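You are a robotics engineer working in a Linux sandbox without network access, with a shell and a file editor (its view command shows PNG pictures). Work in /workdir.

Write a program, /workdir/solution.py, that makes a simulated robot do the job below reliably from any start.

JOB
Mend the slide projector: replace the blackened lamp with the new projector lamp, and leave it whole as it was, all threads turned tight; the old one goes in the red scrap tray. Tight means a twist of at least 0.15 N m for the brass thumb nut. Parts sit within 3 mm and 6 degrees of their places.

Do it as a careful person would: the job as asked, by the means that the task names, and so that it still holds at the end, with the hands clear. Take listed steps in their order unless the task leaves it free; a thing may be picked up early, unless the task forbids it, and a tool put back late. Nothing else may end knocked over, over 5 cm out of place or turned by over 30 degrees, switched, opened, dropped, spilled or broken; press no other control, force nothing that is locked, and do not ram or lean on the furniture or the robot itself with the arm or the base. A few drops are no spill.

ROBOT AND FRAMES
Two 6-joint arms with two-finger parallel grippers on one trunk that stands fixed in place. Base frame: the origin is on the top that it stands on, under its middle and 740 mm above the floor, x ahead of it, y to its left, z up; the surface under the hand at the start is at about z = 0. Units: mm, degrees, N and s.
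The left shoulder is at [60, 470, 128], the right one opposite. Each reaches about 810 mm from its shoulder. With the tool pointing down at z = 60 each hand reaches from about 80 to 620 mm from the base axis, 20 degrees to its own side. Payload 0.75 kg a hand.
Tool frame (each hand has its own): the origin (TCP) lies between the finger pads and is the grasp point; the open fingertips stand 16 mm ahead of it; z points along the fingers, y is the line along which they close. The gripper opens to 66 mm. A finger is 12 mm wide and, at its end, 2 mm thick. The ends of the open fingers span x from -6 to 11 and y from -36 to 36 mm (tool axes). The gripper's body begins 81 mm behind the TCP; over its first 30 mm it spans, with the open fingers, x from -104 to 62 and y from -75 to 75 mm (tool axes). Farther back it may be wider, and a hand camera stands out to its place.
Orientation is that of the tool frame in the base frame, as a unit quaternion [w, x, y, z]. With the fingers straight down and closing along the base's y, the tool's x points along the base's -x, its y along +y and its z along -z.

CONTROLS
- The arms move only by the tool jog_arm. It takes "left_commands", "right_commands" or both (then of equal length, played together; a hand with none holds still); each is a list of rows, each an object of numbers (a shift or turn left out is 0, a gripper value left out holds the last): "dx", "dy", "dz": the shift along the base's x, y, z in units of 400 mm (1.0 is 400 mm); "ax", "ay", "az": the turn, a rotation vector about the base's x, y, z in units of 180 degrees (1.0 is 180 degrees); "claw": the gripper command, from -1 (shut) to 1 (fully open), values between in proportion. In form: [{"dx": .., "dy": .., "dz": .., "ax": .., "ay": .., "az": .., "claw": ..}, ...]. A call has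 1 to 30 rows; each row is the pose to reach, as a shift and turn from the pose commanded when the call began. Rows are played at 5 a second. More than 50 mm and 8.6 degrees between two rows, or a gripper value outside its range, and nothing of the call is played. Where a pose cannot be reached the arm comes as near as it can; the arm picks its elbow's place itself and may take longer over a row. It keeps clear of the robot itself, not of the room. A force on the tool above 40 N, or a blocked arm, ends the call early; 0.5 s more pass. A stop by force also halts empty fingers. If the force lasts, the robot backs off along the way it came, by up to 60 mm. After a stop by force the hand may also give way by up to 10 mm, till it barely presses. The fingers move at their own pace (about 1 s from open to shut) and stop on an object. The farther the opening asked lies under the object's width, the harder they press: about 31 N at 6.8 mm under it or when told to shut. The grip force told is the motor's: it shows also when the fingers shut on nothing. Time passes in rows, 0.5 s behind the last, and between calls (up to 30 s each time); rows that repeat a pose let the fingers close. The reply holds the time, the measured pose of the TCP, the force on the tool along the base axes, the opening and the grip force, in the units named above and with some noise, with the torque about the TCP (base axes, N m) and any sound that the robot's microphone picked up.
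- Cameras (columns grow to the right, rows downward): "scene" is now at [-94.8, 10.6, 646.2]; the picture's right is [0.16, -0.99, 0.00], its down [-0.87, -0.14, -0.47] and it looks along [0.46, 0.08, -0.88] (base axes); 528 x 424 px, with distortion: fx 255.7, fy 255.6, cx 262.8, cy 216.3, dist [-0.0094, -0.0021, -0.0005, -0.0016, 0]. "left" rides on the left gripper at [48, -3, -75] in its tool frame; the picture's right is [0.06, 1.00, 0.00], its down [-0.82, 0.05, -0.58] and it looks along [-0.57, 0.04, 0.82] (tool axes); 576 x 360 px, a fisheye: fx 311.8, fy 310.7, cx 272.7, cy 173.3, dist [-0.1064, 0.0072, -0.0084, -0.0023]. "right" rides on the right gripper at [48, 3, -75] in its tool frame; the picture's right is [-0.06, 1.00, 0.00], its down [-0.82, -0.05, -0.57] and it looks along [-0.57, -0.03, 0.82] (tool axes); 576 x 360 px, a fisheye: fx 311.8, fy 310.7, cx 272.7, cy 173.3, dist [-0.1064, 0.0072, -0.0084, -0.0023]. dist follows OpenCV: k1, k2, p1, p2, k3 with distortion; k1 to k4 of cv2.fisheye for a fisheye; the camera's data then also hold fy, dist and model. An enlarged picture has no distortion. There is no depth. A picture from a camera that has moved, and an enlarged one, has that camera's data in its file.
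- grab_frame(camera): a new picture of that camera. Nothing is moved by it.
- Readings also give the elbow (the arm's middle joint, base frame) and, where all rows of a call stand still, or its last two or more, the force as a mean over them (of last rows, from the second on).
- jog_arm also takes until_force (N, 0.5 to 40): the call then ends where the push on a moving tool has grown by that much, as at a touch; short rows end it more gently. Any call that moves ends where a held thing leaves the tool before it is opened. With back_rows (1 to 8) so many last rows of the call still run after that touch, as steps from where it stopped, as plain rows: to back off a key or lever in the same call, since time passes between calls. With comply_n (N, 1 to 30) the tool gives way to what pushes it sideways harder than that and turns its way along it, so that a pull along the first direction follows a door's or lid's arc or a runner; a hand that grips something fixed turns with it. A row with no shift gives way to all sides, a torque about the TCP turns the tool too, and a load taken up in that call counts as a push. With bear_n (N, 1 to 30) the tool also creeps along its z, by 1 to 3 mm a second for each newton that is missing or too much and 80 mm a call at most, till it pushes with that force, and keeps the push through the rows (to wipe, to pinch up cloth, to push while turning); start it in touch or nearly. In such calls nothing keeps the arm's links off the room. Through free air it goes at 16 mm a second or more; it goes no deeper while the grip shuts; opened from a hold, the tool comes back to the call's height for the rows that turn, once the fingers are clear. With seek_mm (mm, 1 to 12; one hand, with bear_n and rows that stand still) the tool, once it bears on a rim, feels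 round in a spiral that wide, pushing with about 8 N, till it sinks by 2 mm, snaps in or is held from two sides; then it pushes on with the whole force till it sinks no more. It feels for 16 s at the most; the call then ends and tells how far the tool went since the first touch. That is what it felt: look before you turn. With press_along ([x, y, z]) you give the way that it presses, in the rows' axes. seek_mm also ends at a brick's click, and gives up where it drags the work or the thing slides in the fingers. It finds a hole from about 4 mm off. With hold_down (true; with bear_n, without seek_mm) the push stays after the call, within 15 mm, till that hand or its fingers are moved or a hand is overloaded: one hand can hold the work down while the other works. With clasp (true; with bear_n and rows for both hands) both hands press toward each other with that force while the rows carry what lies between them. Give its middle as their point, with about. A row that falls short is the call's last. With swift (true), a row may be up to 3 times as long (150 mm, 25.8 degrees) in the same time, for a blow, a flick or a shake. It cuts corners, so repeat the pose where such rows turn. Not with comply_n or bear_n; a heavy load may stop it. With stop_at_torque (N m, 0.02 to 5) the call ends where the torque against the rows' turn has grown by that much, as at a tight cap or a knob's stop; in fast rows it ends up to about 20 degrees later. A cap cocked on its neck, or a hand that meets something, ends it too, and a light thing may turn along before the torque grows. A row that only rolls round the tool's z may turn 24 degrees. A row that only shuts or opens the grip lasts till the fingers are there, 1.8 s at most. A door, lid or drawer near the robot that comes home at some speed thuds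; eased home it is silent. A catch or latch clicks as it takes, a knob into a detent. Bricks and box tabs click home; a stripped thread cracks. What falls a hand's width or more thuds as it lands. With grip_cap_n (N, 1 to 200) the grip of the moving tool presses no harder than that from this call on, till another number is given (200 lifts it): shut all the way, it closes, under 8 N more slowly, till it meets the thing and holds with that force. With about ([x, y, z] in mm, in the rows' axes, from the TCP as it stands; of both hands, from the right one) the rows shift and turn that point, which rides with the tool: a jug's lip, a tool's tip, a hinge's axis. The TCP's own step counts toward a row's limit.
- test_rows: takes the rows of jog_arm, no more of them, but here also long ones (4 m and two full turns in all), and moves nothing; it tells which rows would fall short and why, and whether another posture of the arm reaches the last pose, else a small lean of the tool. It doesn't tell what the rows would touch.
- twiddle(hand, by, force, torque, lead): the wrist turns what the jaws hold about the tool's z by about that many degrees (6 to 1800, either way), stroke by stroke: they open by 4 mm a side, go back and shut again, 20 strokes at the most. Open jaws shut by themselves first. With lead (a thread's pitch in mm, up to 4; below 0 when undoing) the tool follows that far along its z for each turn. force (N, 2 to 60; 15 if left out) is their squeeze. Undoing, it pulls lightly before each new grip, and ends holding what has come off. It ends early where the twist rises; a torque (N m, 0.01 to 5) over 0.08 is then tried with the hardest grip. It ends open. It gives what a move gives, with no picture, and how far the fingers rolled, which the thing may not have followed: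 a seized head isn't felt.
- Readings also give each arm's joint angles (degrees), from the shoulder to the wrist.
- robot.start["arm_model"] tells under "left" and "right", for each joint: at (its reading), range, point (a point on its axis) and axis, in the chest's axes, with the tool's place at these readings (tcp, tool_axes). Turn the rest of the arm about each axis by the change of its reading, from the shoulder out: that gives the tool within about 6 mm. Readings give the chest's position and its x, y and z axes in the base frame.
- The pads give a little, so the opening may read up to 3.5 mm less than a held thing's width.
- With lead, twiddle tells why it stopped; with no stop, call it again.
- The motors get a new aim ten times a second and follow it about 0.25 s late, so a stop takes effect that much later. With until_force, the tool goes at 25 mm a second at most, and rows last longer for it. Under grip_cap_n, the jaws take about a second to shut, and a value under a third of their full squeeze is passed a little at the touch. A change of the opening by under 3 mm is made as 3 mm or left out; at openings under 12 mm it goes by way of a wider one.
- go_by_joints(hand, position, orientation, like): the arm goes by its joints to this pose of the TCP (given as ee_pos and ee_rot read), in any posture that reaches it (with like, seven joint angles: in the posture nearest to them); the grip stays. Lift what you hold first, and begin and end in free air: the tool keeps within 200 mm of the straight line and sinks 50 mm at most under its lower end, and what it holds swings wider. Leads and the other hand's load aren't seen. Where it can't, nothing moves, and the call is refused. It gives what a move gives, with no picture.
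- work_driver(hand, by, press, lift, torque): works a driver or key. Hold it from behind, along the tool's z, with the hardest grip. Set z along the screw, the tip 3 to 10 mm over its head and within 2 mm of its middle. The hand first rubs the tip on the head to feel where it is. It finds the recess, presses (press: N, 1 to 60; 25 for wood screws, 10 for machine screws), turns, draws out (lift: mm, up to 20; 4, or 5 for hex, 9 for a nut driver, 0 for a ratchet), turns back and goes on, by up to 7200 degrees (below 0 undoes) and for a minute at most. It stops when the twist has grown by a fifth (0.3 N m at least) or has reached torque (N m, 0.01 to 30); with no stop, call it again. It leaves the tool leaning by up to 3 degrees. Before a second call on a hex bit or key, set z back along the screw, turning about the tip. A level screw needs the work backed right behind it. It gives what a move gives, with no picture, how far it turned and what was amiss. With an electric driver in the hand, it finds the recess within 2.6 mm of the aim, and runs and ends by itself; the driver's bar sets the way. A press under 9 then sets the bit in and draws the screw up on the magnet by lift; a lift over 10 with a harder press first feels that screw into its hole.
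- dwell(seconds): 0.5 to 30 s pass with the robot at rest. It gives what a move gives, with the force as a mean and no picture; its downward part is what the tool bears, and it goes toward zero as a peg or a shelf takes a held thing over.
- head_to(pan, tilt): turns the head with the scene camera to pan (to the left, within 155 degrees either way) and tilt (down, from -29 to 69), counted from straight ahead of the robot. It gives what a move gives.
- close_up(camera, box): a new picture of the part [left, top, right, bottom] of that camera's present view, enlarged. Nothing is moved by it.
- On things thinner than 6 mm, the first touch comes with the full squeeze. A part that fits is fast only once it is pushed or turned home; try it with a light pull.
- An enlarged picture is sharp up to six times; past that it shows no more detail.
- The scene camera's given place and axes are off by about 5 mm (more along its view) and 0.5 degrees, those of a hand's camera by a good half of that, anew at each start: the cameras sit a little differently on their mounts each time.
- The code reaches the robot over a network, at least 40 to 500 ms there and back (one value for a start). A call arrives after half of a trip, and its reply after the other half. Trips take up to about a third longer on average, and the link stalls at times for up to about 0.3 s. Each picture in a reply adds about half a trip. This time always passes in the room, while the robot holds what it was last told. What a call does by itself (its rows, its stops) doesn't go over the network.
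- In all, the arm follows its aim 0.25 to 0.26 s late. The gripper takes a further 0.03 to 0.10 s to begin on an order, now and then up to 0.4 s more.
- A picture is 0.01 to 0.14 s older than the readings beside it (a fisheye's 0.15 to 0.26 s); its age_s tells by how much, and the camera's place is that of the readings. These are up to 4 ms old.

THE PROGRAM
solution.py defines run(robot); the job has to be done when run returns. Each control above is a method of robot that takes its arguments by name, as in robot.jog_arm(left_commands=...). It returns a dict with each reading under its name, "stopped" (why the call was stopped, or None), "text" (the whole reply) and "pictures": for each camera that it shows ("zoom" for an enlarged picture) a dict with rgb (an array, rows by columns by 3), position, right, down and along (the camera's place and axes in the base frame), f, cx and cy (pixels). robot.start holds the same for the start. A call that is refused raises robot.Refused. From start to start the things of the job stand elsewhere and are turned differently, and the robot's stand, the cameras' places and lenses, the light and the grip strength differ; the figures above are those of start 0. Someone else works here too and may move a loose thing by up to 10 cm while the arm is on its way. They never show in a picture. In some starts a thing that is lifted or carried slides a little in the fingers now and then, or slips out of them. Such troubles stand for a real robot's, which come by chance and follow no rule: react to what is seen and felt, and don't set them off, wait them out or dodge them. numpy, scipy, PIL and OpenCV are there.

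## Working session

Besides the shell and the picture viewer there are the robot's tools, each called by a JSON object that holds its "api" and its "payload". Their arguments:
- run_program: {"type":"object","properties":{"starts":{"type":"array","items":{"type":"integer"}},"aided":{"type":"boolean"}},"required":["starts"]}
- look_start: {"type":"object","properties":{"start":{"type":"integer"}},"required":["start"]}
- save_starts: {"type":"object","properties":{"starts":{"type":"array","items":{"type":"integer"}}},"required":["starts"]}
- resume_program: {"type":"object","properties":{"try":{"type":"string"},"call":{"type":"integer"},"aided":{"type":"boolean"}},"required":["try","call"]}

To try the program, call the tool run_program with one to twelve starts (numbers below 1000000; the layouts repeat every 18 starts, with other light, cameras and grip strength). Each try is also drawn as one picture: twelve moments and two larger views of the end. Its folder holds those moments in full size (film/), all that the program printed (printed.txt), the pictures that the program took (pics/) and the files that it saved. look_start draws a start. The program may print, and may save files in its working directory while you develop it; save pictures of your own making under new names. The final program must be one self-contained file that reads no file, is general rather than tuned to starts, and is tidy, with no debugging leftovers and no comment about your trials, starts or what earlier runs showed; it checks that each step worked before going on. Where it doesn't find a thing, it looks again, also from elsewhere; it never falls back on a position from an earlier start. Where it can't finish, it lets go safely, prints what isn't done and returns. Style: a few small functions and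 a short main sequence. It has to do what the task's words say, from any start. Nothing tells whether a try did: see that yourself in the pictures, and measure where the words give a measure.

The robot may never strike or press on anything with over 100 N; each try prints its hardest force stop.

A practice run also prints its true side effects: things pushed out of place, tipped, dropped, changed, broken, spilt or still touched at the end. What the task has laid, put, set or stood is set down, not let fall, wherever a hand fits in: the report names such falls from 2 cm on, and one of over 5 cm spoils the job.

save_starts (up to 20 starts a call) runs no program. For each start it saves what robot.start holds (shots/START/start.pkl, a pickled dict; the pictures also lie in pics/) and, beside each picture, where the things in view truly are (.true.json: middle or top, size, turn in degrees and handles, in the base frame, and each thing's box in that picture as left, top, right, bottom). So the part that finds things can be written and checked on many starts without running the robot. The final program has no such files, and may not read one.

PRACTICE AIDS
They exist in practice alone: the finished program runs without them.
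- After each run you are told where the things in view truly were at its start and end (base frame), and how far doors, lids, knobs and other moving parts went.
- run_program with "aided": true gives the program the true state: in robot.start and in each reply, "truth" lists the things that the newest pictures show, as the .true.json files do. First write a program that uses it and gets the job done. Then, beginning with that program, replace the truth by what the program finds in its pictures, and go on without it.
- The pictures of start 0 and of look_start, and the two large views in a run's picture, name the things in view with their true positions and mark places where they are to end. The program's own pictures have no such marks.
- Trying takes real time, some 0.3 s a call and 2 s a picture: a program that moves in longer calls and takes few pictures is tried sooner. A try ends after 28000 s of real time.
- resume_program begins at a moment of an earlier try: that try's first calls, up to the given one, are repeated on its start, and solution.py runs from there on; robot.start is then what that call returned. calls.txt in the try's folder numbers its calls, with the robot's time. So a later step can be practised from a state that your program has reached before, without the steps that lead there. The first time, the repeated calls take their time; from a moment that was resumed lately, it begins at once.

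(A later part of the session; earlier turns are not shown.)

{"api": "run_program", "payload": {"starts": [700024,700025,700026,700027,700028,700029,700030,700031,700032,700033,700034,700035]}}

```text
start 700024: the program ran to its end; ended at 1135 s after 747 calls; force stops 0; side effects: none; picture: runs/068_start700024/film.png
truly, at the start (base frame, mm): slide projector middle [184.0, 91.0, 87.0], turned 38.0 degrees; lamp hood middle [132.0, 50.0, 107.0], turned 38.0 degrees; new projector lamp middle [353.0, 182.0, 24.0], turned 56.0 degrees; brass thumb nut middle [156.0, 21.0, 178.0], turned 38.0 degrees; brass thumb nut middle [109.0, 80.0, 178.0], turned 38.0 degrees; scrap top [-4.0, -202.0, 4.0], turned 49.0 degrees; spare lamp parts board middle [352.0, 226.0, 11.0], turned 33.0 degrees
truly, at the end (base frame, mm): slide projector middle [184.0, 91.0, 87.0], turned 38.0 degrees; lamp hood middle [132.0, 50.0, 106.0], turned 39.0 degrees; new projector lamp middle [132.0, 50.0, 79.0], turned 157.0 degrees; brass thumb nut middle [156.0, 21.0, 178.0], turned 84.0 degrees; brass thumb nut middle [109.0, 80.0, 178.0], turned 79.0 degrees; blackened lamp middle [3.0, -203.0, 20.0], turned 139.0 degrees; scrap top [-7.0, -200.0, 4.0], turned 49.0 degrees; spare lamp parts board middle [352.0, 226.0, 11.0], turned 33.0 degrees
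Done.

start 700025: the program ran to its end; ended at 1028 s after 751 calls; force stops 0; side effects: none; picture: runs/068_start700025/film.png
truly, at the start (base frame, mm): slide projector middle [229.0, 52.0, 87.0], turned -129.0 degrees; lamp hood middle [270.0, 104.0, 107.0], turned -129.0 degrees; new projector lamp middle [174.0, -249.0, 22.0], turned -133.0 degrees; brass thumb nut middle [241.0, 127.0, 178.0], turned -129.0 degrees; brass thumb nut middle [300.0, 80.0, 178.0], turned -129.0 degrees; scrap top [154.0, 310.0, 4.0], turned -72.0 degrees; red scrap tray middle [154.0, 310.0, 15.0], turned -72.0 degrees; projector leaflet middle [497.0, 395.0, 133.0], turned -87.0 degrees; spare lamp parts board middle [226.0, -279.0, 11.0], turned -96.0 degrees
truly, at the end (base frame, mm): slide projector middle [229.0, 52.0, 87.0], turned -129.0 degrees; lamp chimney middle [270.0, 103.0, 84.0], turned -169.0 degrees; copper heat baffle middle [270.0, 105.0, 147.0], turned -129.0 degrees; lamp hood middle [271.0, 103.0, 106.0], turned -129.0 degrees; new projector lamp middle [270.0, 104.0, 79.0], turned -73.0 degrees; brass thumb nut middle [240.0, 127.0, 178.0], turned -85.0 degrees; brass thumb nut middle [300.0, 80.0, 178.0], turned 131.0 degrees; blackened lamp middle [156.0, 319.0, 20.0], turned -28.0 degrees; scrap top [154.0, 310.0, 4.0], turned -72.0 degrees; projector leaflet middle [497.0, 395.0, 133.0], turned -87.0 degrees; red scrap tray middle [154.0, 310.0, 15.0], turned -72.0 degrees; spare lamp parts board middle [226.0, -279.0, 11.0], turned -96.0 degrees
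Trouble: the chimney is not where it should be
Trouble: the thumb nut is not where it should be
Done.

start 700026: the program ran to its end; ended at 1109 s after 738 calls; force stops 0; side effects: none; picture: runs/068_start700026/film.png
truly, at the start (base frame, mm): slide projector middle [221.0, -26.0, 87.0], turned -120.0 degrees; lamp hood middle [254.0, 31.0, 107.0], turned -120.0 degrees; new projector lamp middle [275.0, -318.0, 24.0], turned 139.0 degrees; brass thumb nut middle [222.0, 50.0, 178.0], turned -120.0 degrees; brass thumb nut middle [287.0, 12.0, 178.0], turned -120.0 degrees; scrap top [203.0, 387.0, 4.0], turned -119.0 degrees; spare lamp parts board middle [243.0, -279.0, 11.0], turned -103.0 degrees; red scrap tray middle [203.0, 387.0, 15.0], turned -119.0 degrees
truly, at the end (base frame, mm): slide projector middle [221.0, -26.0, 87.0], turned -120.0 degrees; lamp chimney middle [254.0, 30.0, 84.0], turned -119.0 degrees; copper heat baffle middle [253.0, 31.0, 147.0], turned -121.0 degrees; lamp hood middle [255.0, 29.0, 106.0], turned -120.0 degrees; brass thumb nut middle [222.0, 50.0, 178.0], turned -87.0 degrees; brass thumb nut middle [287.0, 12.0, 178.0], turned -80.0 degrees; blackened lamp middle [204.0, 388.0, 20.0], turned -13.0 degrees; scrap top [203.0, 387.0, 4.0], turned -119.0 degrees; red scrap tray middle [203.0, 387.0, 15.0], turned -119.0 degrees; projector leaflet middle [540.0, 409.0, 133.0], turned -90.0 degrees; spare lamp parts board middle [243.0, -279.0, 11.0], turned -103.0 degrees
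truly, parts that move: toaster browning dial turns from 0 (shut) to 250 (open) degrees: 100 at the start, 100 to 100 on the way, 100 at the end
Done.

start 700027: the program ran to its end; ended at 1210 s after 763 calls; force stops 0; side effects: none; picture: runs/068_start700027/film.png
truly, at the start (base frame, mm): slide projector middle [258.0, 19.0, 87.0], turned -130.0 degrees; lamp hood middle [300.0, 70.0, 107.0], turned -130.0 degrees; new projector lamp middle [165.0, -312.0, 24.0], turned 67.0 degrees; brass thumb nut middle [270.0, 94.0, 178.0], turned -130.0 degrees; brass thumb nut middle [329.0, 46.0, 178.0], turned -130.0 degrees; scrap top [105.0, 289.0, 4.0], turned -129.0 degrees; projector leaflet middle [469.0, 402.0, 133.0], turned -95.0 degrees; red scrap tray middle [105.0, 289.0, 15.0], turned -129.0 degrees; spare lamp parts board middle [145.0, -270.0, 11.0], turned -101.0 degrees
truly, at the end (base frame, mm): slide projector middle [258.0, 19.0, 87.0], turned -130.0 degrees; lamp hood middle [300.0, 69.0, 106.0], turned -130.0 degrees; new projector lamp middle [300.0, 70.0, 79.0], turned -63.0 degrees; brass thumb nut middle [271.0, 94.0, 178.0], turned -97.0 degrees; brass thumb nut middle [329.0, 46.0, 178.0], turned -93.0 degrees; blackened lamp middle [112.0, 294.0, 20.0], turned -55.0 degrees; scrap top [105.0, 289.0, 4.0], turned -129.0 degrees; projector leaflet middle [469.0, 402.0, 133.0], turned -95.0 degrees; spare lamp parts board middle [145.0, -269.0, 11.0], turned -101.0 degrees; red scrap tray middle [105.0, 289.0, 15.0], turned -129.0 degrees
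Done.

start 700028: the program ran to its end; ended at 753 s after 554 calls; force stops 0; side effects: none; picture: runs/068_start700028/film.png
truly, at the start (base frame, mm): slide projector middle [291.0, 11.0, 87.0], turned 102.0 degrees; lamp hood middle [304.0, -54.0, 107.0], turned 102.0 degrees; new projector lamp middle [316.0, 172.0, 16.0], turned -130.0 degrees; brass thumb nut middle [341.0, -46.0, 178.0], turned 102.0 degrees; brass thumb nut middle [267.0, -61.0, 178.0], turned 102.0 degrees; scrap top [40.0, -166.0, 4.0], turned 72.0 degrees; spare lamp parts board middle [442.0, 297.0, 11.0], turned 18.0 degrees; red scrap tray middle [40.0, -166.0, 15.0], turned 72.0 degrees
truly, at the end (base frame, mm): slide projector middle [292.0, 11.0, 87.0], turned 102.0 degrees; lamp chimney middle [305.0, -52.0, 84.0], turned 102.0 degrees; copper heat baffle middle [139.0, 26.0, 9.0], turned 125.0 degrees; lamp hood middle [218.0, -239.0, 73.0], turned 98.0 degrees; new projector lamp middle [306.0, -54.0, 79.0], turned -123.0 degrees; brass thumb nut middle [337.0, -177.0, 16.0], turned -159.0 degrees; brass thumb nut middle [155.0, -60.0, 16.0], turned 155.0 degrees; blackened lamp middle [47.0, -177.0, 20.0], turned 150.0 degrees; scrap top [40.0, -166.0, 4.0], turned 72.0 degrees; spare lamp parts board middle [442.0, 297.0, 11.0], turned 18.0 degrees
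truly, parts that move: toaster browning dial turns from 0 (shut) to 250 (open) degrees: 100 at the start, 100 to 100 on the way, 100 at the end; toaster cancel button slides from 0 (shut) to 2 (open) mm: -0 at the start, -0 to -0 on the way, -0 at the end; toaster lever slides from 0 (shut) to 76 (open) mm: -0 at the start, -0 to -0 on the way, -0 at the end
Trouble: the thumb nut is not where it should be
Trouble: the fingers met something at the heat baffle
Trouble: there is no room to take the heat baffle
Trouble: there is no room to take the heat baffle
Trouble: there is no room to take the heat baffle
Trouble: there is no room to take the heat baffle
Trouble: there is no room to take the heat baffle
Trouble: there is no room to take the heat baffle
Not done: fit the heat baffle, fit the hood, fit the thumb nut, fit the thumb nut, scrap the old lamp, draw back

start 700029: the program ran to its end; ended at 1096 s after 717 calls; force stops 0; side effects: none; picture: runs/068_start700029/film.png
truly, at the start (base frame, mm): slide projector middle [215.0, 179.0, 87.0], turned 9.0 degrees; lamp hood middle [150.0, 168.0, 107.0], turned 9.0 degrees; new projector lamp middle [489.0, 305.0, 24.0], turned -119.0 degrees; brass thumb nut middle [156.0, 130.0, 178.0], turned 9.0 degrees; brass thumb nut middle [144.0, 205.0, 178.0], turned 9.0 degrees; scrap top [25.0, -204.0, 4.0], turned 26.0 degrees; spare lamp parts board middle [483.0, 269.0, 11.0], turned 55.0 degrees
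truly, at the end (base frame, mm): slide projector middle [215.0, 179.0, 87.0], turned 9.0 degrees; lamp hood middle [150.0, 168.0, 106.0], turned 10.0 degrees; new projector lamp middle [150.0, 168.0, 79.0], turned 23.0 degrees; brass thumb nut middle [156.0, 130.0, 178.0], turned 54.0 degrees; brass thumb nut middle [144.0, 205.0, 178.0], turned 47.0 degrees; blackened lamp middle [28.0, -206.0, 20.0], turned 117.0 degrees; scrap top [25.0, -203.0, 4.0], turned 26.0 degrees; spare lamp parts board middle [483.0, 269.0, 11.0], turned 55.0 degrees
truly, parts that move: toaster browning dial turns from 0 (shut) to 250 (open) degrees: 100 at the start, 100 to 100 on the way, 100 at the end; toaster cancel button slides from 0 (shut) to 2 (open) mm: -0 at the start, -0 to -0 on the way, -0 at the end
Trouble: the hood is not where it should be
Done.

start 700030: the program ran to its end; ended at 1040 s after 707 calls; force stops 0; side effects: none; picture: runs/068_start700030/film.png
truly, at the start (base frame, mm): slide projector middle [189.0, -67.0, 87.0], turned 69.0 degrees; lamp hood middle [166.0, -128.0, 107.0], turned 69.0 degrees; new projector lamp middle [203.0, 292.0, 24.0], turned 88.0 degrees; brass thumb nut middle [202.0, -142.0, 178.0], turned 69.0 degrees; brass thumb nut middle [131.0, -115.0, 178.0], turned 69.0 degrees; scrap top [224.0, -307.0, 4.0], turned 59.0 degrees; red scrap tray middle [224.0, -307.0, 15.0], turned 59.0 degrees; spare lamp parts board middle [202.0, 247.0, 11.0], turned 107.0 degrees
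truly, at the end (base frame, mm): slide projector middle [190.0, -67.0, 87.0], turned 69.0 degrees; lamp hood middle [167.0, -129.0, 106.0], turned 69.0 degrees; new projector lamp middle [166.0, -128.0, 79.0], turned 85.0 degrees; brass thumb nut middle [202.0, -142.0, 178.0], turned 114.0 degrees; brass thumb nut middle [131.0, -115.0, 178.0], turned 106.0 degrees; blackened lamp middle [229.0, -302.0, 20.0], turned 14.0 degrees; scrap top [224.0, -306.0, 4.0], turned 59.0 degrees; red scrap tray middle [224.0, -306.0, 15.0], turned 59.0 degrees; toaster browning dial middle [320.0, -732.0, 38.0], turned to 100.0 degrees (shut 0.0, open 250.0); spare lamp parts board middle [202.0, 247.0, 11.0], turned 107.0 degrees; toaster cancel button middle [380.0, -735.0, 38.0], slid to -0.0 (shut 0.0, open 2.0); toaster lever middle [350.0, -841.0, 126.0], slid to -0.0 (shut 0.0, open 76.0)
truly, parts that move: toaster browning dial turns from 0 (shut) to 250 (open) degrees: 100 at the start, 100 to 100 on the way, 100 at the end; toaster cancel button slides from 0 (shut) to 2 (open) mm: -0 at the start, -0 to -0 on the way, -0 at the end; toaster lever slides from 0 (shut) to 76 (open) mm: -0 at the start, -0 to -0 on the way, -0 at the end
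Done.

start 700031: the program ran to its end; ended at 981 s after 684 calls; force stops 0; side effects: none; picture: runs/068_start700031/film.png
truly, at the start (base frame, mm): slide projector middle [253.0, 118.0, 87.0], turned 13.0 degrees; lamp hood middle [189.0, 103.0, 107.0], turned 13.0 degrees; new projector lamp middle [335.0, 381.0, 16.0], turned -60.0 degrees; brass thumb nut middle [197.0, 66.0, 178.0], turned 13.0 degrees; brass thumb nut middle [180.0, 140.0, 178.0], turned 13.0 degrees; scrap top [61.0, -152.0, 4.0], turned 82.0 degrees; spare lamp parts board middle [433.0, 258.0, 11.0], turned 56.0 degrees
truly, at the end (base frame, mm): slide projector middle [253.0, 118.0, 87.0], turned 13.0 degrees; lamp hood middle [189.0, 102.0, 106.0], turned 13.0 degrees; new projector lamp middle [189.0, 103.0, 79.0], turned 149.0 degrees; brass thumb nut middle [197.0, 66.0, 178.0], turned 53.0 degrees; brass thumb nut middle [180.0, 140.0, 178.0], turned 54.0 degrees; blackened lamp middle [68.0, -156.0, 20.0], turned -7.0 degrees; scrap top [61.0, -151.0, 4.0], turned 82.0 degrees; spare lamp parts board middle [433.0, 258.0, 11.0], turned 56.0 degrees
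truly, parts that move: toaster browning dial turns from 0 (shut) to 250 (open) degrees: 100 at the start, 100 to 100 on the way, 100 at the end; toaster cancel button slides from 0 (shut) to 2 (open) mm: -0 at the start, -0 to -0 on the way, -0 at the end
Done.

start 700032: the program ran to its end; ended at 1157 s after 705 calls; force stops 0; side effects: none; picture: runs/068_start700032/film.png
truly, at the start (base frame, mm): slide projector middle [181.0, -22.0, 87.0], turned 84.0 degrees; lamp hood middle [174.0, -88.0, 107.0], turned 84.0 degrees; new projector lamp middle [109.0, 261.0, 24.0], turned -17.0 degrees; brass thumb nut middle [212.0, -92.0, 178.0], turned 84.0 degrees; brass thumb nut middle [137.0, -84.0, 178.0], turned 84.0 degrees; scrap top [155.0, -295.0, 4.0], turned 56.0 degrees; red scrap tray middle [155.0, -295.0, 15.0], turned 56.0 degrees
truly, at the end (base frame, mm): slide projector middle [179.0, -21.0, 87.0], turned 82.0 degrees; lamp hood middle [172.0, -86.0, 106.0], turned 83.0 degrees; new projector lamp middle [171.0, -86.0, 79.0], turned 153.0 degrees; brass thumb nut middle [208.0, -91.0, 178.0], turned 117.0 degrees; brass thumb nut middle [133.0, -81.0, 178.0], turned 123.0 degrees; blackened lamp middle [157.0, -299.0, 20.0], turned 116.0 degrees; scrap top [157.0, -299.0, 4.0], turned 56.0 degrees; toaster browning dial middle [270.0, -682.0, 38.0], turned to 100.0 degrees (shut 0.0, open 250.0); toaster cancel button middle [330.0, -685.0, 38.0], slid to -0.0 (shut 0.0, open 2.0); toaster lever middle [300.0, -791.0, 126.0], slid to -0.0 (shut 0.0, open 76.0); red scrap tray middle [157.0, -299.0, 15.0], turned 56.0 degrees; toaster middle [300.0, -822.0, 95.0], turned 180.0 degrees; spare lamp parts board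 middle [79.0, 252.0, 11.0], turned 65.0 degrees
truly, parts that move: toaster browning dial turns from 0 (shut) to 250 (open) degrees: 100 at the start, 100 to 100 on the way, 100 at the end; toaster cancel button slides from 0 (shut) to 2 (open) mm: -0 at the start, -0 to -0 on the way, -0 at the end; toaster lever slides from 0 (shut) to 76 (open) mm: -0 at the start, -0 to -0 on the way, -0 at the end; kettle switch turns from 0 (shut) to 14 (open) degrees: 0 at the start, 0 to 0 on the way, 0 at the end
Done.

start 700033: the program ran to its end; ended at 1052 s after 718 calls; force stops 0; side effects: none; picture: runs/068_start700033/film.png
truly, at the start (base frame, mm): slide projector middle [215.0, 105.0, 87.0], turned 19.0 degrees; lamp hood middle [152.0, 84.0, 107.0], turned 19.0 degrees; new projector lamp middle [417.0, 273.0, 24.0], turned 12.0 degrees; brass thumb nut middle [164.0, 48.0, 178.0], turned 19.0 degrees; brass thumb nut middle [140.0, 120.0, 178.0], turned 19.0 degrees; scrap top [20.0, -179.0, 4.0], turned 42.0 degrees; spare lamp parts board middle [467.0, 273.0, 11.0], turned 43.0 degrees
truly, at the end (base frame, mm): slide projector middle [215.0, 105.0, 87.0], turned 19.0 degrees; lamp hood middle [153.0, 85.0, 106.0], turned 19.0 degrees; new projector lamp middle [152.0, 84.0, 79.0], turned 101.0 degrees; brass thumb nut middle [164.0, 48.0, 178.0], turned 19.0 degrees; brass thumb nut middle [140.0, 120.0, 178.0], turned 65.0 degrees; blackened lamp middle [19.0, -171.0, 20.0], turned 133.0 degrees; scrap top [20.0, -178.0, 4.0], turned 42.0 degrees; spare lamp parts board middle [467.0, 273.0, 11.0], turned 43.0 degrees
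truly, parts that move: toaster browning dial turns from 0 (shut) to 250 (open) degrees: 100 at the start, 100 to 100 on the way, 100 at the end
Done.

start 700034: the program ran to its end; ended at 1038 s after 685 calls; force stops 0; side effects: none; picture: runs/068_start700034/film.png
truly, at the start (base frame, mm): slide projector middle [216.0, 128.0, 87.0], turned 2.0 degrees; lamp hood middle [150.0, 125.0, 107.0], turned 2.0 degrees; new projector lamp middle [428.0, 285.0, 24.0], turned -30.0 degrees; brass thumb nut middle [151.0, 87.0, 178.0], turned 2.0 degrees; brass thumb nut middle [148.0, 163.0, 178.0], turned 2.0 degrees; scrap top [31.0, -219.0, 4.0], turned 9.0 degrees; spare lamp parts board middle [459.0, 251.0, 11.0], turned 24.0 degrees
truly, at the end (base frame, mm): slide projector middle [216.0, 127.0, 87.0], turned 2.0 degrees; lamp hood middle [149.0, 125.0, 106.0], turned 2.0 degrees; new projector lamp middle [150.0, 125.0, 79.0], turned 61.0 degrees; brass thumb nut middle [151.0, 87.0, 178.0], turned 41.0 degrees; brass thumb nut middle [148.0, 163.0, 178.0], turned 42.0 degrees; blackened lamp middle [38.0, -223.0, 20.0], turned 100.0 degrees; scrap top [32.0, -219.0, 4.0], turned 9.0 degrees; spare lamp parts board middle [459.0, 251.0, 11.0], turned 24.0 degrees
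truly, parts that move: toaster browning dial turns from 0 (shut) to 250 (open) degrees: 100 at the start, 100 to 100 on the way, 100 at the end; toaster cancel button slides from 0 (shut) to 2 (open) mm: -0 at the start, -0 to -0 on the way, -0 at the end; toaster lever slides from 0 (shut) to 76 (open) mm: -0 at the start, -0 to -0 on the way, -0 at the end
Done.

start 700035: the program ran to its end; ended at 972 s after 691 calls; force stops 0; side effects: none; picture: runs/068_start700035/film.png
truly, at the start (base frame, mm): slide projector middle [219.0, 84.0, 87.0], turned -117.0 degrees; lamp hood middle [249.0, 143.0, 107.0], turned -117.0 degrees; new projector lamp middle [268.0, -227.0, 24.0], turned -141.0 degrees; brass thumb nut middle [215.0, 160.0, 178.0], turned -117.0 degrees; brass thumb nut middle [283.0, 126.0, 178.0], turned -117.0 degrees; scrap top [332.0, 326.0, 4.0], turned -62.0 degrees; red scrap tray middle [332.0, 326.0, 15.0], turned -62.0 degrees; spare lamp parts board middle [301.0, -228.0, 11.0], turned -59.0 degrees; projector leaflet middle [612.0, 389.0, 133.0], turned -83.0 degrees
truly, at the end (base frame, mm): slide projector middle [219.0, 84.0, 87.0], turned -117.0 degrees; lamp hood middle [249.0, 142.0, 106.0], turned -117.0 degrees; new projector lamp middle [249.0, 143.0, 79.0], turned -50.0 degrees; brass thumb nut middle [215.0, 160.0, 178.0], turned -78.0 degrees; brass thumb nut middle [283.0, 126.0, 178.0], turned -99.0 degrees; blackened lamp middle [327.0, 342.0, 20.0], turned 13.0 degrees; scrap top [332.0, 327.0, 4.0], turned -62.0 degrees; red scrap tray middle [332.0, 327.0, 15.0], turned -62.0 degrees; spare lamp parts board middle [301.0, -228.0, 11.0], turned -59.0 degrees; projector leaflet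 middle [612.0, 389.0, 133.0], turned -83.0 degrees; toaster browning dial middle [130.0, 732.0, 38.0], turned to 100.0 degrees (shut 0.0, open 250.0)
truly, parts that move: toaster browning dial turns from 0 (shut) to 250 (open) degrees: 100 at the start, 100 to 100 on the way, 100 at the end; toaster cancel button slides from 0 (shut) to 2 (open) mm: -0 at the start, -0 to -0 on the way, -0 at the end
Done.
```

```bash
cd /workdir; ls runs/068_start700028 runs/068_start700025; cat tw.sh; cat cl.sh; cat sheet.py | head -30; cat runs/068_start700025/printed.txt
```

```text
runs/068_start700025:
calls.txt
film
film.png
pics
printed.txt
solution.py

runs/068_start700028:
calls.txt
film
film.png
pics
printed.txt
solution.py
#!/bin/bash
# tw.sh RUN_start : the end of each nut's tightening
for s in 11 12; do echo "-- $1 step $s"; sed -n "/STEP $s/,/STEP $((s+1))/p" runs/$1*/log.txt | grep "roll<spin_nut\|tighten\|TIGHTEN" | grep -v REFUSED | grep "j6\|TIGHTEN" | python3 -c "
import sys,re
out=[]
for l in sys.stdin:
    if l.startswith('TIGHTEN'): out.append('=> '+l.split()[1]+'\n'); continue
    j=re.search(r'j6 (-?\d+)',l)[1]; m=re.search(r'Mz(-?[\d.]+)',l)[1]; z=re.search(r'([\d.]+) *\] ln',l)[1]
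    out.append(('spin %s:%s z%s%s\n'%(j,m,z,' STOP' if 'stop' in l else '')) if 'spin' in l else '|' if 'jaws' in l else '%s:%s'%(j,m))
k=[i for i,o in enumerate(out) if o.startswith('spin')]
print(len(k),'strokes;',' '.join(out[k[-3]:]))"; done
#!/bin/bash
awk -v a=$2 -v b=$3 '$1>=a && $1<=b {printf "%s %s %s;", $1,$2,substr($4,1,3)}' /workdir/runs/$1/calls.txt; echo
"""sheet.py RUN : for each start the pictures of chimney and baffle back on their seats, and the end"""
import sys,glob,json
from dev import *
rows=[]
for d in sorted(glob.glob(f'runs/{sys.argv[1]}*')):
    fs=sorted(glob.glob(d+'/pics/*_zoom.png'),key=lambda f:int(os.path.basename(f).split('_')[0]))
    ims=[np.array(Image.open(f).convert('RGB')) for f in fs]
    def copper(im):
        t=np.log(im[::4,::4]+4.); return np.mean((t[...,0]-t[...,1]>.33)&(t[...,2]-t[...,1]<-.2)&(t[...,2]-t[...,1]>-.75))
    P=np.array([json.load(open(f[:-4]+'.json'))['position'] for f in fs]); c=np.array([copper(i) for i in ims])
    big=[i for i in range(len(fs)) if c[i]>.04 and P[i,2]>240 and i>len(fs)*.6]
    runs=np.split(big,np.nonzero(np.diff(big)>1)[0]+1); r=max(runs,key=len); k=r[-1]
    pick=[r[0]-5,r[0]-4,k,len(fs)-1]
    cells=[cv2.resize(ims[i],(200,200),interpolation=cv2.INTER_AREA) for i in pick[1:]]
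    cv2.putText(cells[0],d[-6:],(3,14),0,.5,(255,255,0),2); rows.append(np.hstack(cells))
if len(rows)%2: rows.append(rows[0]*0)
Image.fromarray(np.vstack([np.hstack(rows[i:i+2]) for i in range(0,len(rows),2)])).save('pics/a.png')
Trouble: the chimney is not where it should be
Trouble: the thumb nut is not where it should be
Done.
```

```bash
cd /workdir && cat runs/068_start700028/calls.txt | cut -c1-170 | tail -120
```

```text
435 602.9 s go_by_joints
436 604.6 s go_by_joints
437 604.7 s close_up
438 605.7 s jog_arm
439 608.7 s go_by_joints
440 609.8 s go_by_joints
441 609.9 s close_up
442 610.8 s jog_arm
443 612.0 s jog_arm
444 612.9 s jog_arm
445 613.7 s jog_arm
446 614.7 s jog_arm
447 616.5 s jog_arm
448 617.5 s jog_arm
449 618.7 s jog_arm
450 619.7 s jog_arm
451 620.9 s jog_arm
452 621.9 s jog_arm
453 622.7 s jog_arm
454 624.5 s go_by_joints
455 626.8 s go_by_joints
456 627.9 s go_by_joints
457 630.3 s go_by_joints
458 630.4 s close_up
459 632.9 s go_by_joints
460 634.3 s jog_arm
461 636.9 s go_by_joints
462 637.9 s go_by_joints
463 638.0 s close_up
464 639.2 s jog_arm
465 640.4 s jog_arm
466 641.4 s jog_arm
467 642.6 s jog_arm
468 643.4 s jog_arm
469 644.2 s jog_arm
470 645.0 s jog_arm
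471 645.8 s jog_arm
472 646.6 s jog_arm
473 648.3 s go_by_joints
474 650.6 s go_by_joints
475 653.1 s go_by_joints
476 653.1 s close_up
477 655.8 s go_by_joints
478 656.8 s jog_arm
479 659.2 s go_by_joints
480 660.3 s go_by_joints
481 660.4 s close_up
482 661.6 s jog_arm
483 662.6 s jog_arm
484 664.0 s jog_arm
485 664.8 s jog_arm
486 665.6 s jog_arm
487 666.4 s jog_arm
488 667.1 s jog_arm
489 668.1 s jog_arm
490 669.0 s jog_arm
491 670.6 s go_by_joints
492 672.9 s go_by_joints
493 675.4 s go_by_joints
494 675.5 s close_up
495 678.1 s go_by_joints
496 679.1 s jog_arm
497 681.5 s go_by_joints
498 682.6 s go_by_joints
499 682.7 s close_up
500 683.8 s jog_arm
501 685.0 s jog_arm
502 686.2 s jog_arm
503 687.1 s jog_arm
504 687.9 s jog_arm
505 688.7 s jog_arm
506 689.7 s jog_arm
507 690.5 s jog_arm
508 692.1 s go_by_joints
509 694.5 s go_by_joints
510 696.9 s go_by_joints
511 697.0 s close_up
512 699.6 s go_by_joints
513 700.6 s jog_arm
514 703.0 s go_by_joints
515 704.1 s go_by_joints
516 704.2 s close_up
517 705.3 s jog_arm
518 706.4 s jog_arm
519 707.8 s jog_arm
520 708.6 s jog_arm
521 709.4 s jog_arm
522 710.2 s jog_arm
523 711.0 s jog_arm
524 711.8 s jog_arm
525 712.6 s jog_arm
526 714.2 s go_by_joints
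527 716.6 s go_by_joints
528 719.0 s go_by_joints
529 719.1 s close_up
530 721.7 s go_by_joints
531 722.7 s jog_arm
532 725.2 s go_by_joints
533 726.2 s go_by_joints
534 726.4 s close_up
535 727.8 s jog_arm
536 729.2 s jog_arm
537 730.2 s jog_arm
538 731.0 s jog_arm
539 732.0 s jog_arm
540 732.8 s jog_arm
541 733.6 s jog_arm
542 734.4 s jog_arm
543 735.2 s jog_arm
544 736.9 s go_by_joints
545 739.2 s go_by_joints
546 741.6 s go_by_joints
547 741.7 s close_up
548 744.3 s go_by_joints
549 745.4 s jog_arm
550 747.8 s go_by_joints
551 749.0 s go_by_joints
552 749.1 s close_up
553 750.4 s go_by_joints
554 752.7 s go_by_joints
```

```bash
cd /workdir && cat mont.py; ls runs/068_start700028/pics | grep png | tr '\n' ' '
```

```text
"""mont.py RUN first last out [width] : the pictures taken in calls first..last, labelled by call"""
import sys,glob,os
from PIL import Image, ImageDraw
run=sys.argv[1]; lo,hi=int(sys.argv[2]),int(sys.argv[3])
fs=sorted(glob.glob(f'runs/{run}/pics/*.png'),key=lambda f:int(os.path.basename(f).split('_')[0]))
fs=[f for f in fs if not os.path.basename(f).startswith('000')]
cs=[l.split() for l in open(f'runs/{run}/calls.txt') if 'close_up' in l or 'grab_frame' in l]
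sel=[(f,c) for f,c in zip(fs,cs) if lo<=int(c[0])<=hi]
W=int(sys.argv[5]) if len(sys.argv)>5 else 260; H=W; n=len(sel); c=1560//W; r=(n+c-1)//c
im=Image.new('RGB',(W*min(c,n),H*r))
for i,(f,k) in enumerate(sel):
    p=Image.open(f).convert('RGB'); p.thumbnail((W,H))
    ImageDraw.Draw(p).text((3,3),f'c{k[0]} {k[1]}s '+os.path.basename(f)[:-4],fill=(255,255,0))
    im.paste(p,(W*(i%c),H*(i//c)))
im.save(sys.argv[4])
print(n,len(fs),len(cs))
000_left.png 000_right.png 000_scene.png 003_scene.png 004_zoom.png 005_zoom.png 007_zoom.png 011_zoom.png 014_zoom.png 016_zoom.png 018_zoom.png 021_zoom.png 025_zoom.png 029_zoom.png 031_zoom.png 034_zoom.png 036_zoom.png 038_zoom.png 041_scene.png 042_zoom.png 043_zoom.png 044_zoom.png 048_zoom.png 090_zoom.png 098_zoom.png 113_zoom.png 118_zoom.png 129_zoom.png 133_zoom.png 174_zoom.png 179_zoom.png 192_zoom.png 197_zoom.png 200_zoom.png 211_zoom.png 217_zoom.png 230_zoom.png 234_zoom.png 237_zoom.png 251_zoom.png 259_zoom.png 271_zoom.png 276_zoom.png 279_zoom.png 293_zoom.png 299_zoom.png 312_zoom.png 316_zoom.png 319_zoom.png 333_zoom.png 339_zoom.png 343_zoom.png 355_zoom.png 356_zoom.png 363_zoom.png 367_zoom.png 379_zoom.png 387_zoom.png 390_zoom.png 393_zoom.png 406_zoom.png 407_zoom.png 411_zoom.png 413_zoom.png 430_zoom.png 433_zoom.png 437_zoom.png 438_zoom.png 449_zoom.png 455_zoom.png 457_zoom.png 465_zoom.png 477_zoom.png 481_zoom.png 485_zoom.png 503_zoom.png 508_zoom.png 522_zoom.png 527_zoom.png 540_zoom.png 546_zoom.png 558_zoom.png 563_zoom.png 577_zoom.png 582_zoom.png 595_zoom.png 600_zoom.png 
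```

View /workdir/runs/068_start700028/film.png

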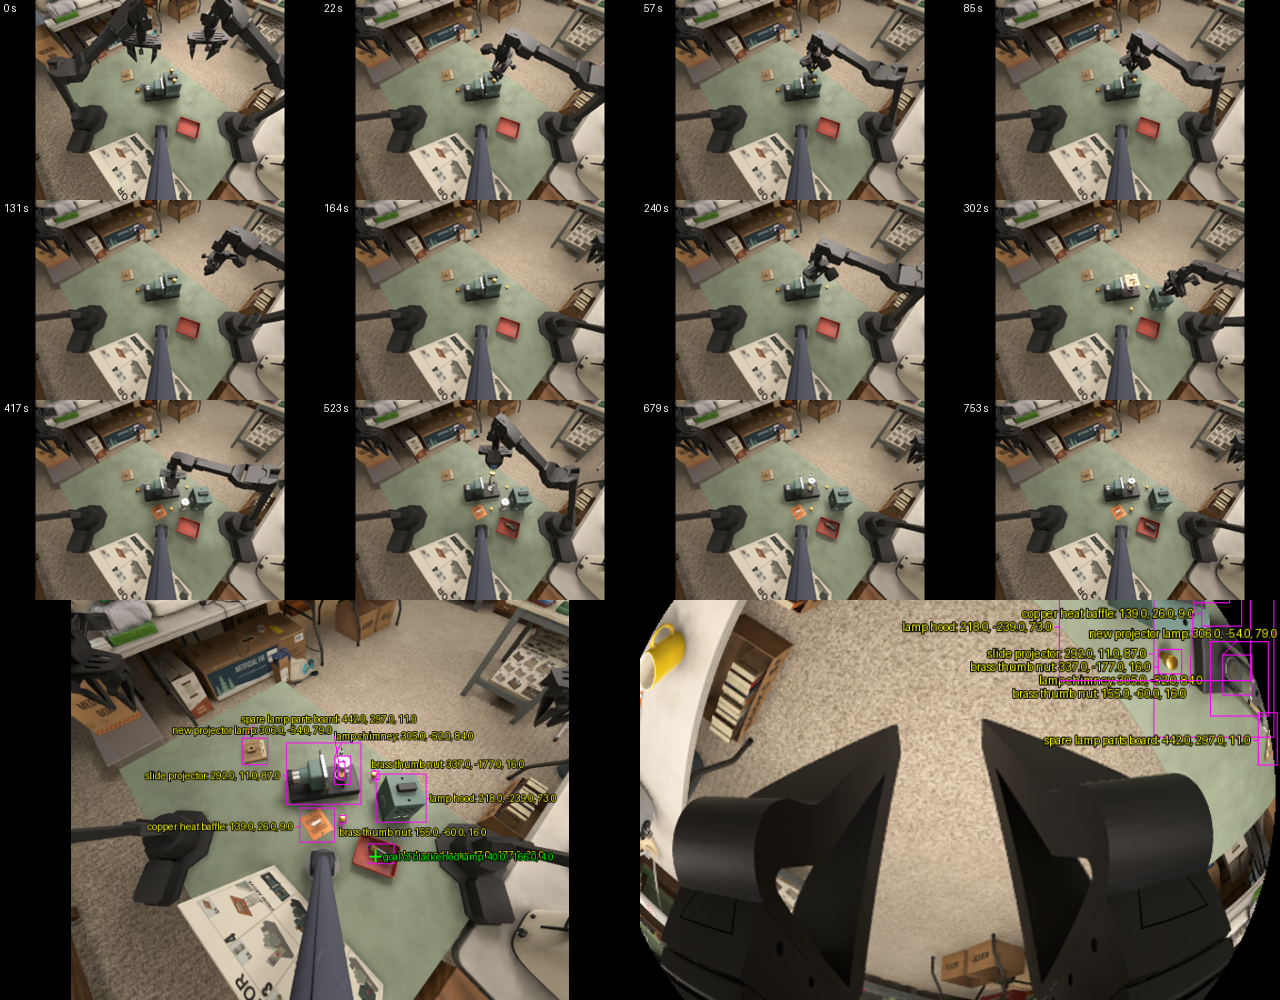

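```bash
cd /workdir && python3 mont.py 068_start700028 395 482 pics/a.png 260; ./cl.sh 068_start700028 395 470
```

```text
12 84 84
395 552.9 clo;396 553.9 jog;397 554.7 jog;398 555.7 jog;399 556.7 jog;400 557.5 jog;401 558.9 jog;402 559.7 jog;403 561.7 jog;404 562.5 jog;405 563.7 jog;406 563.8 clo;407 567.9 jog;408 571.6 jog;409 572.5 go_;410 576.3 jog;411 577.1 go_;412 577.2 clo;413 579.7 jog;414 579.8 clo;415 580.9 jog;416 582.7 jog;417 584.1 jog;418 585.1 jog;419 586.3 jog;420 588.7 jog;421 588.8 clo;422 589.7 jog;423 590.5 jog;424 591.3 jog;425 592.1 jog;426 593.0 jog;427 594.1 jog;428 595.3 jog;429 596.3 jog;430 597.1 jog;431 598.1 jog;432 599.8 jog;433 599.8 clo;434 601.8 jog;435 602.9 go_;436 604.6 go_;437 604.7 clo;438 605.7 jog;439 608.7 go_;440 609.8 go_;441 609.9 clo;442 610.8 jog;443 612.0 jog;444 612.9 jog;445 613.7 jog;446 614.7 jog;447 616.5 jog;448 617.5 jog;449 618.7 jog;450 619.7 jog;451 620.9 jog;452 621.9 jog;453 622.7 jog;454 624.5 go_;455 626.8 go_;456 627.9 go_;457 630.3 go_;458 630.4 clo;459 632.9 go_;460 634.3 jog;461 636.9 go_;462 637.9 go_;463 638.0 clo;464 639.2 jog;465 640.4 jog;466 641.4 jog;467 642.6 jog;468 643.4 jog;469 644.2 jog;470 645.0 jog;
```

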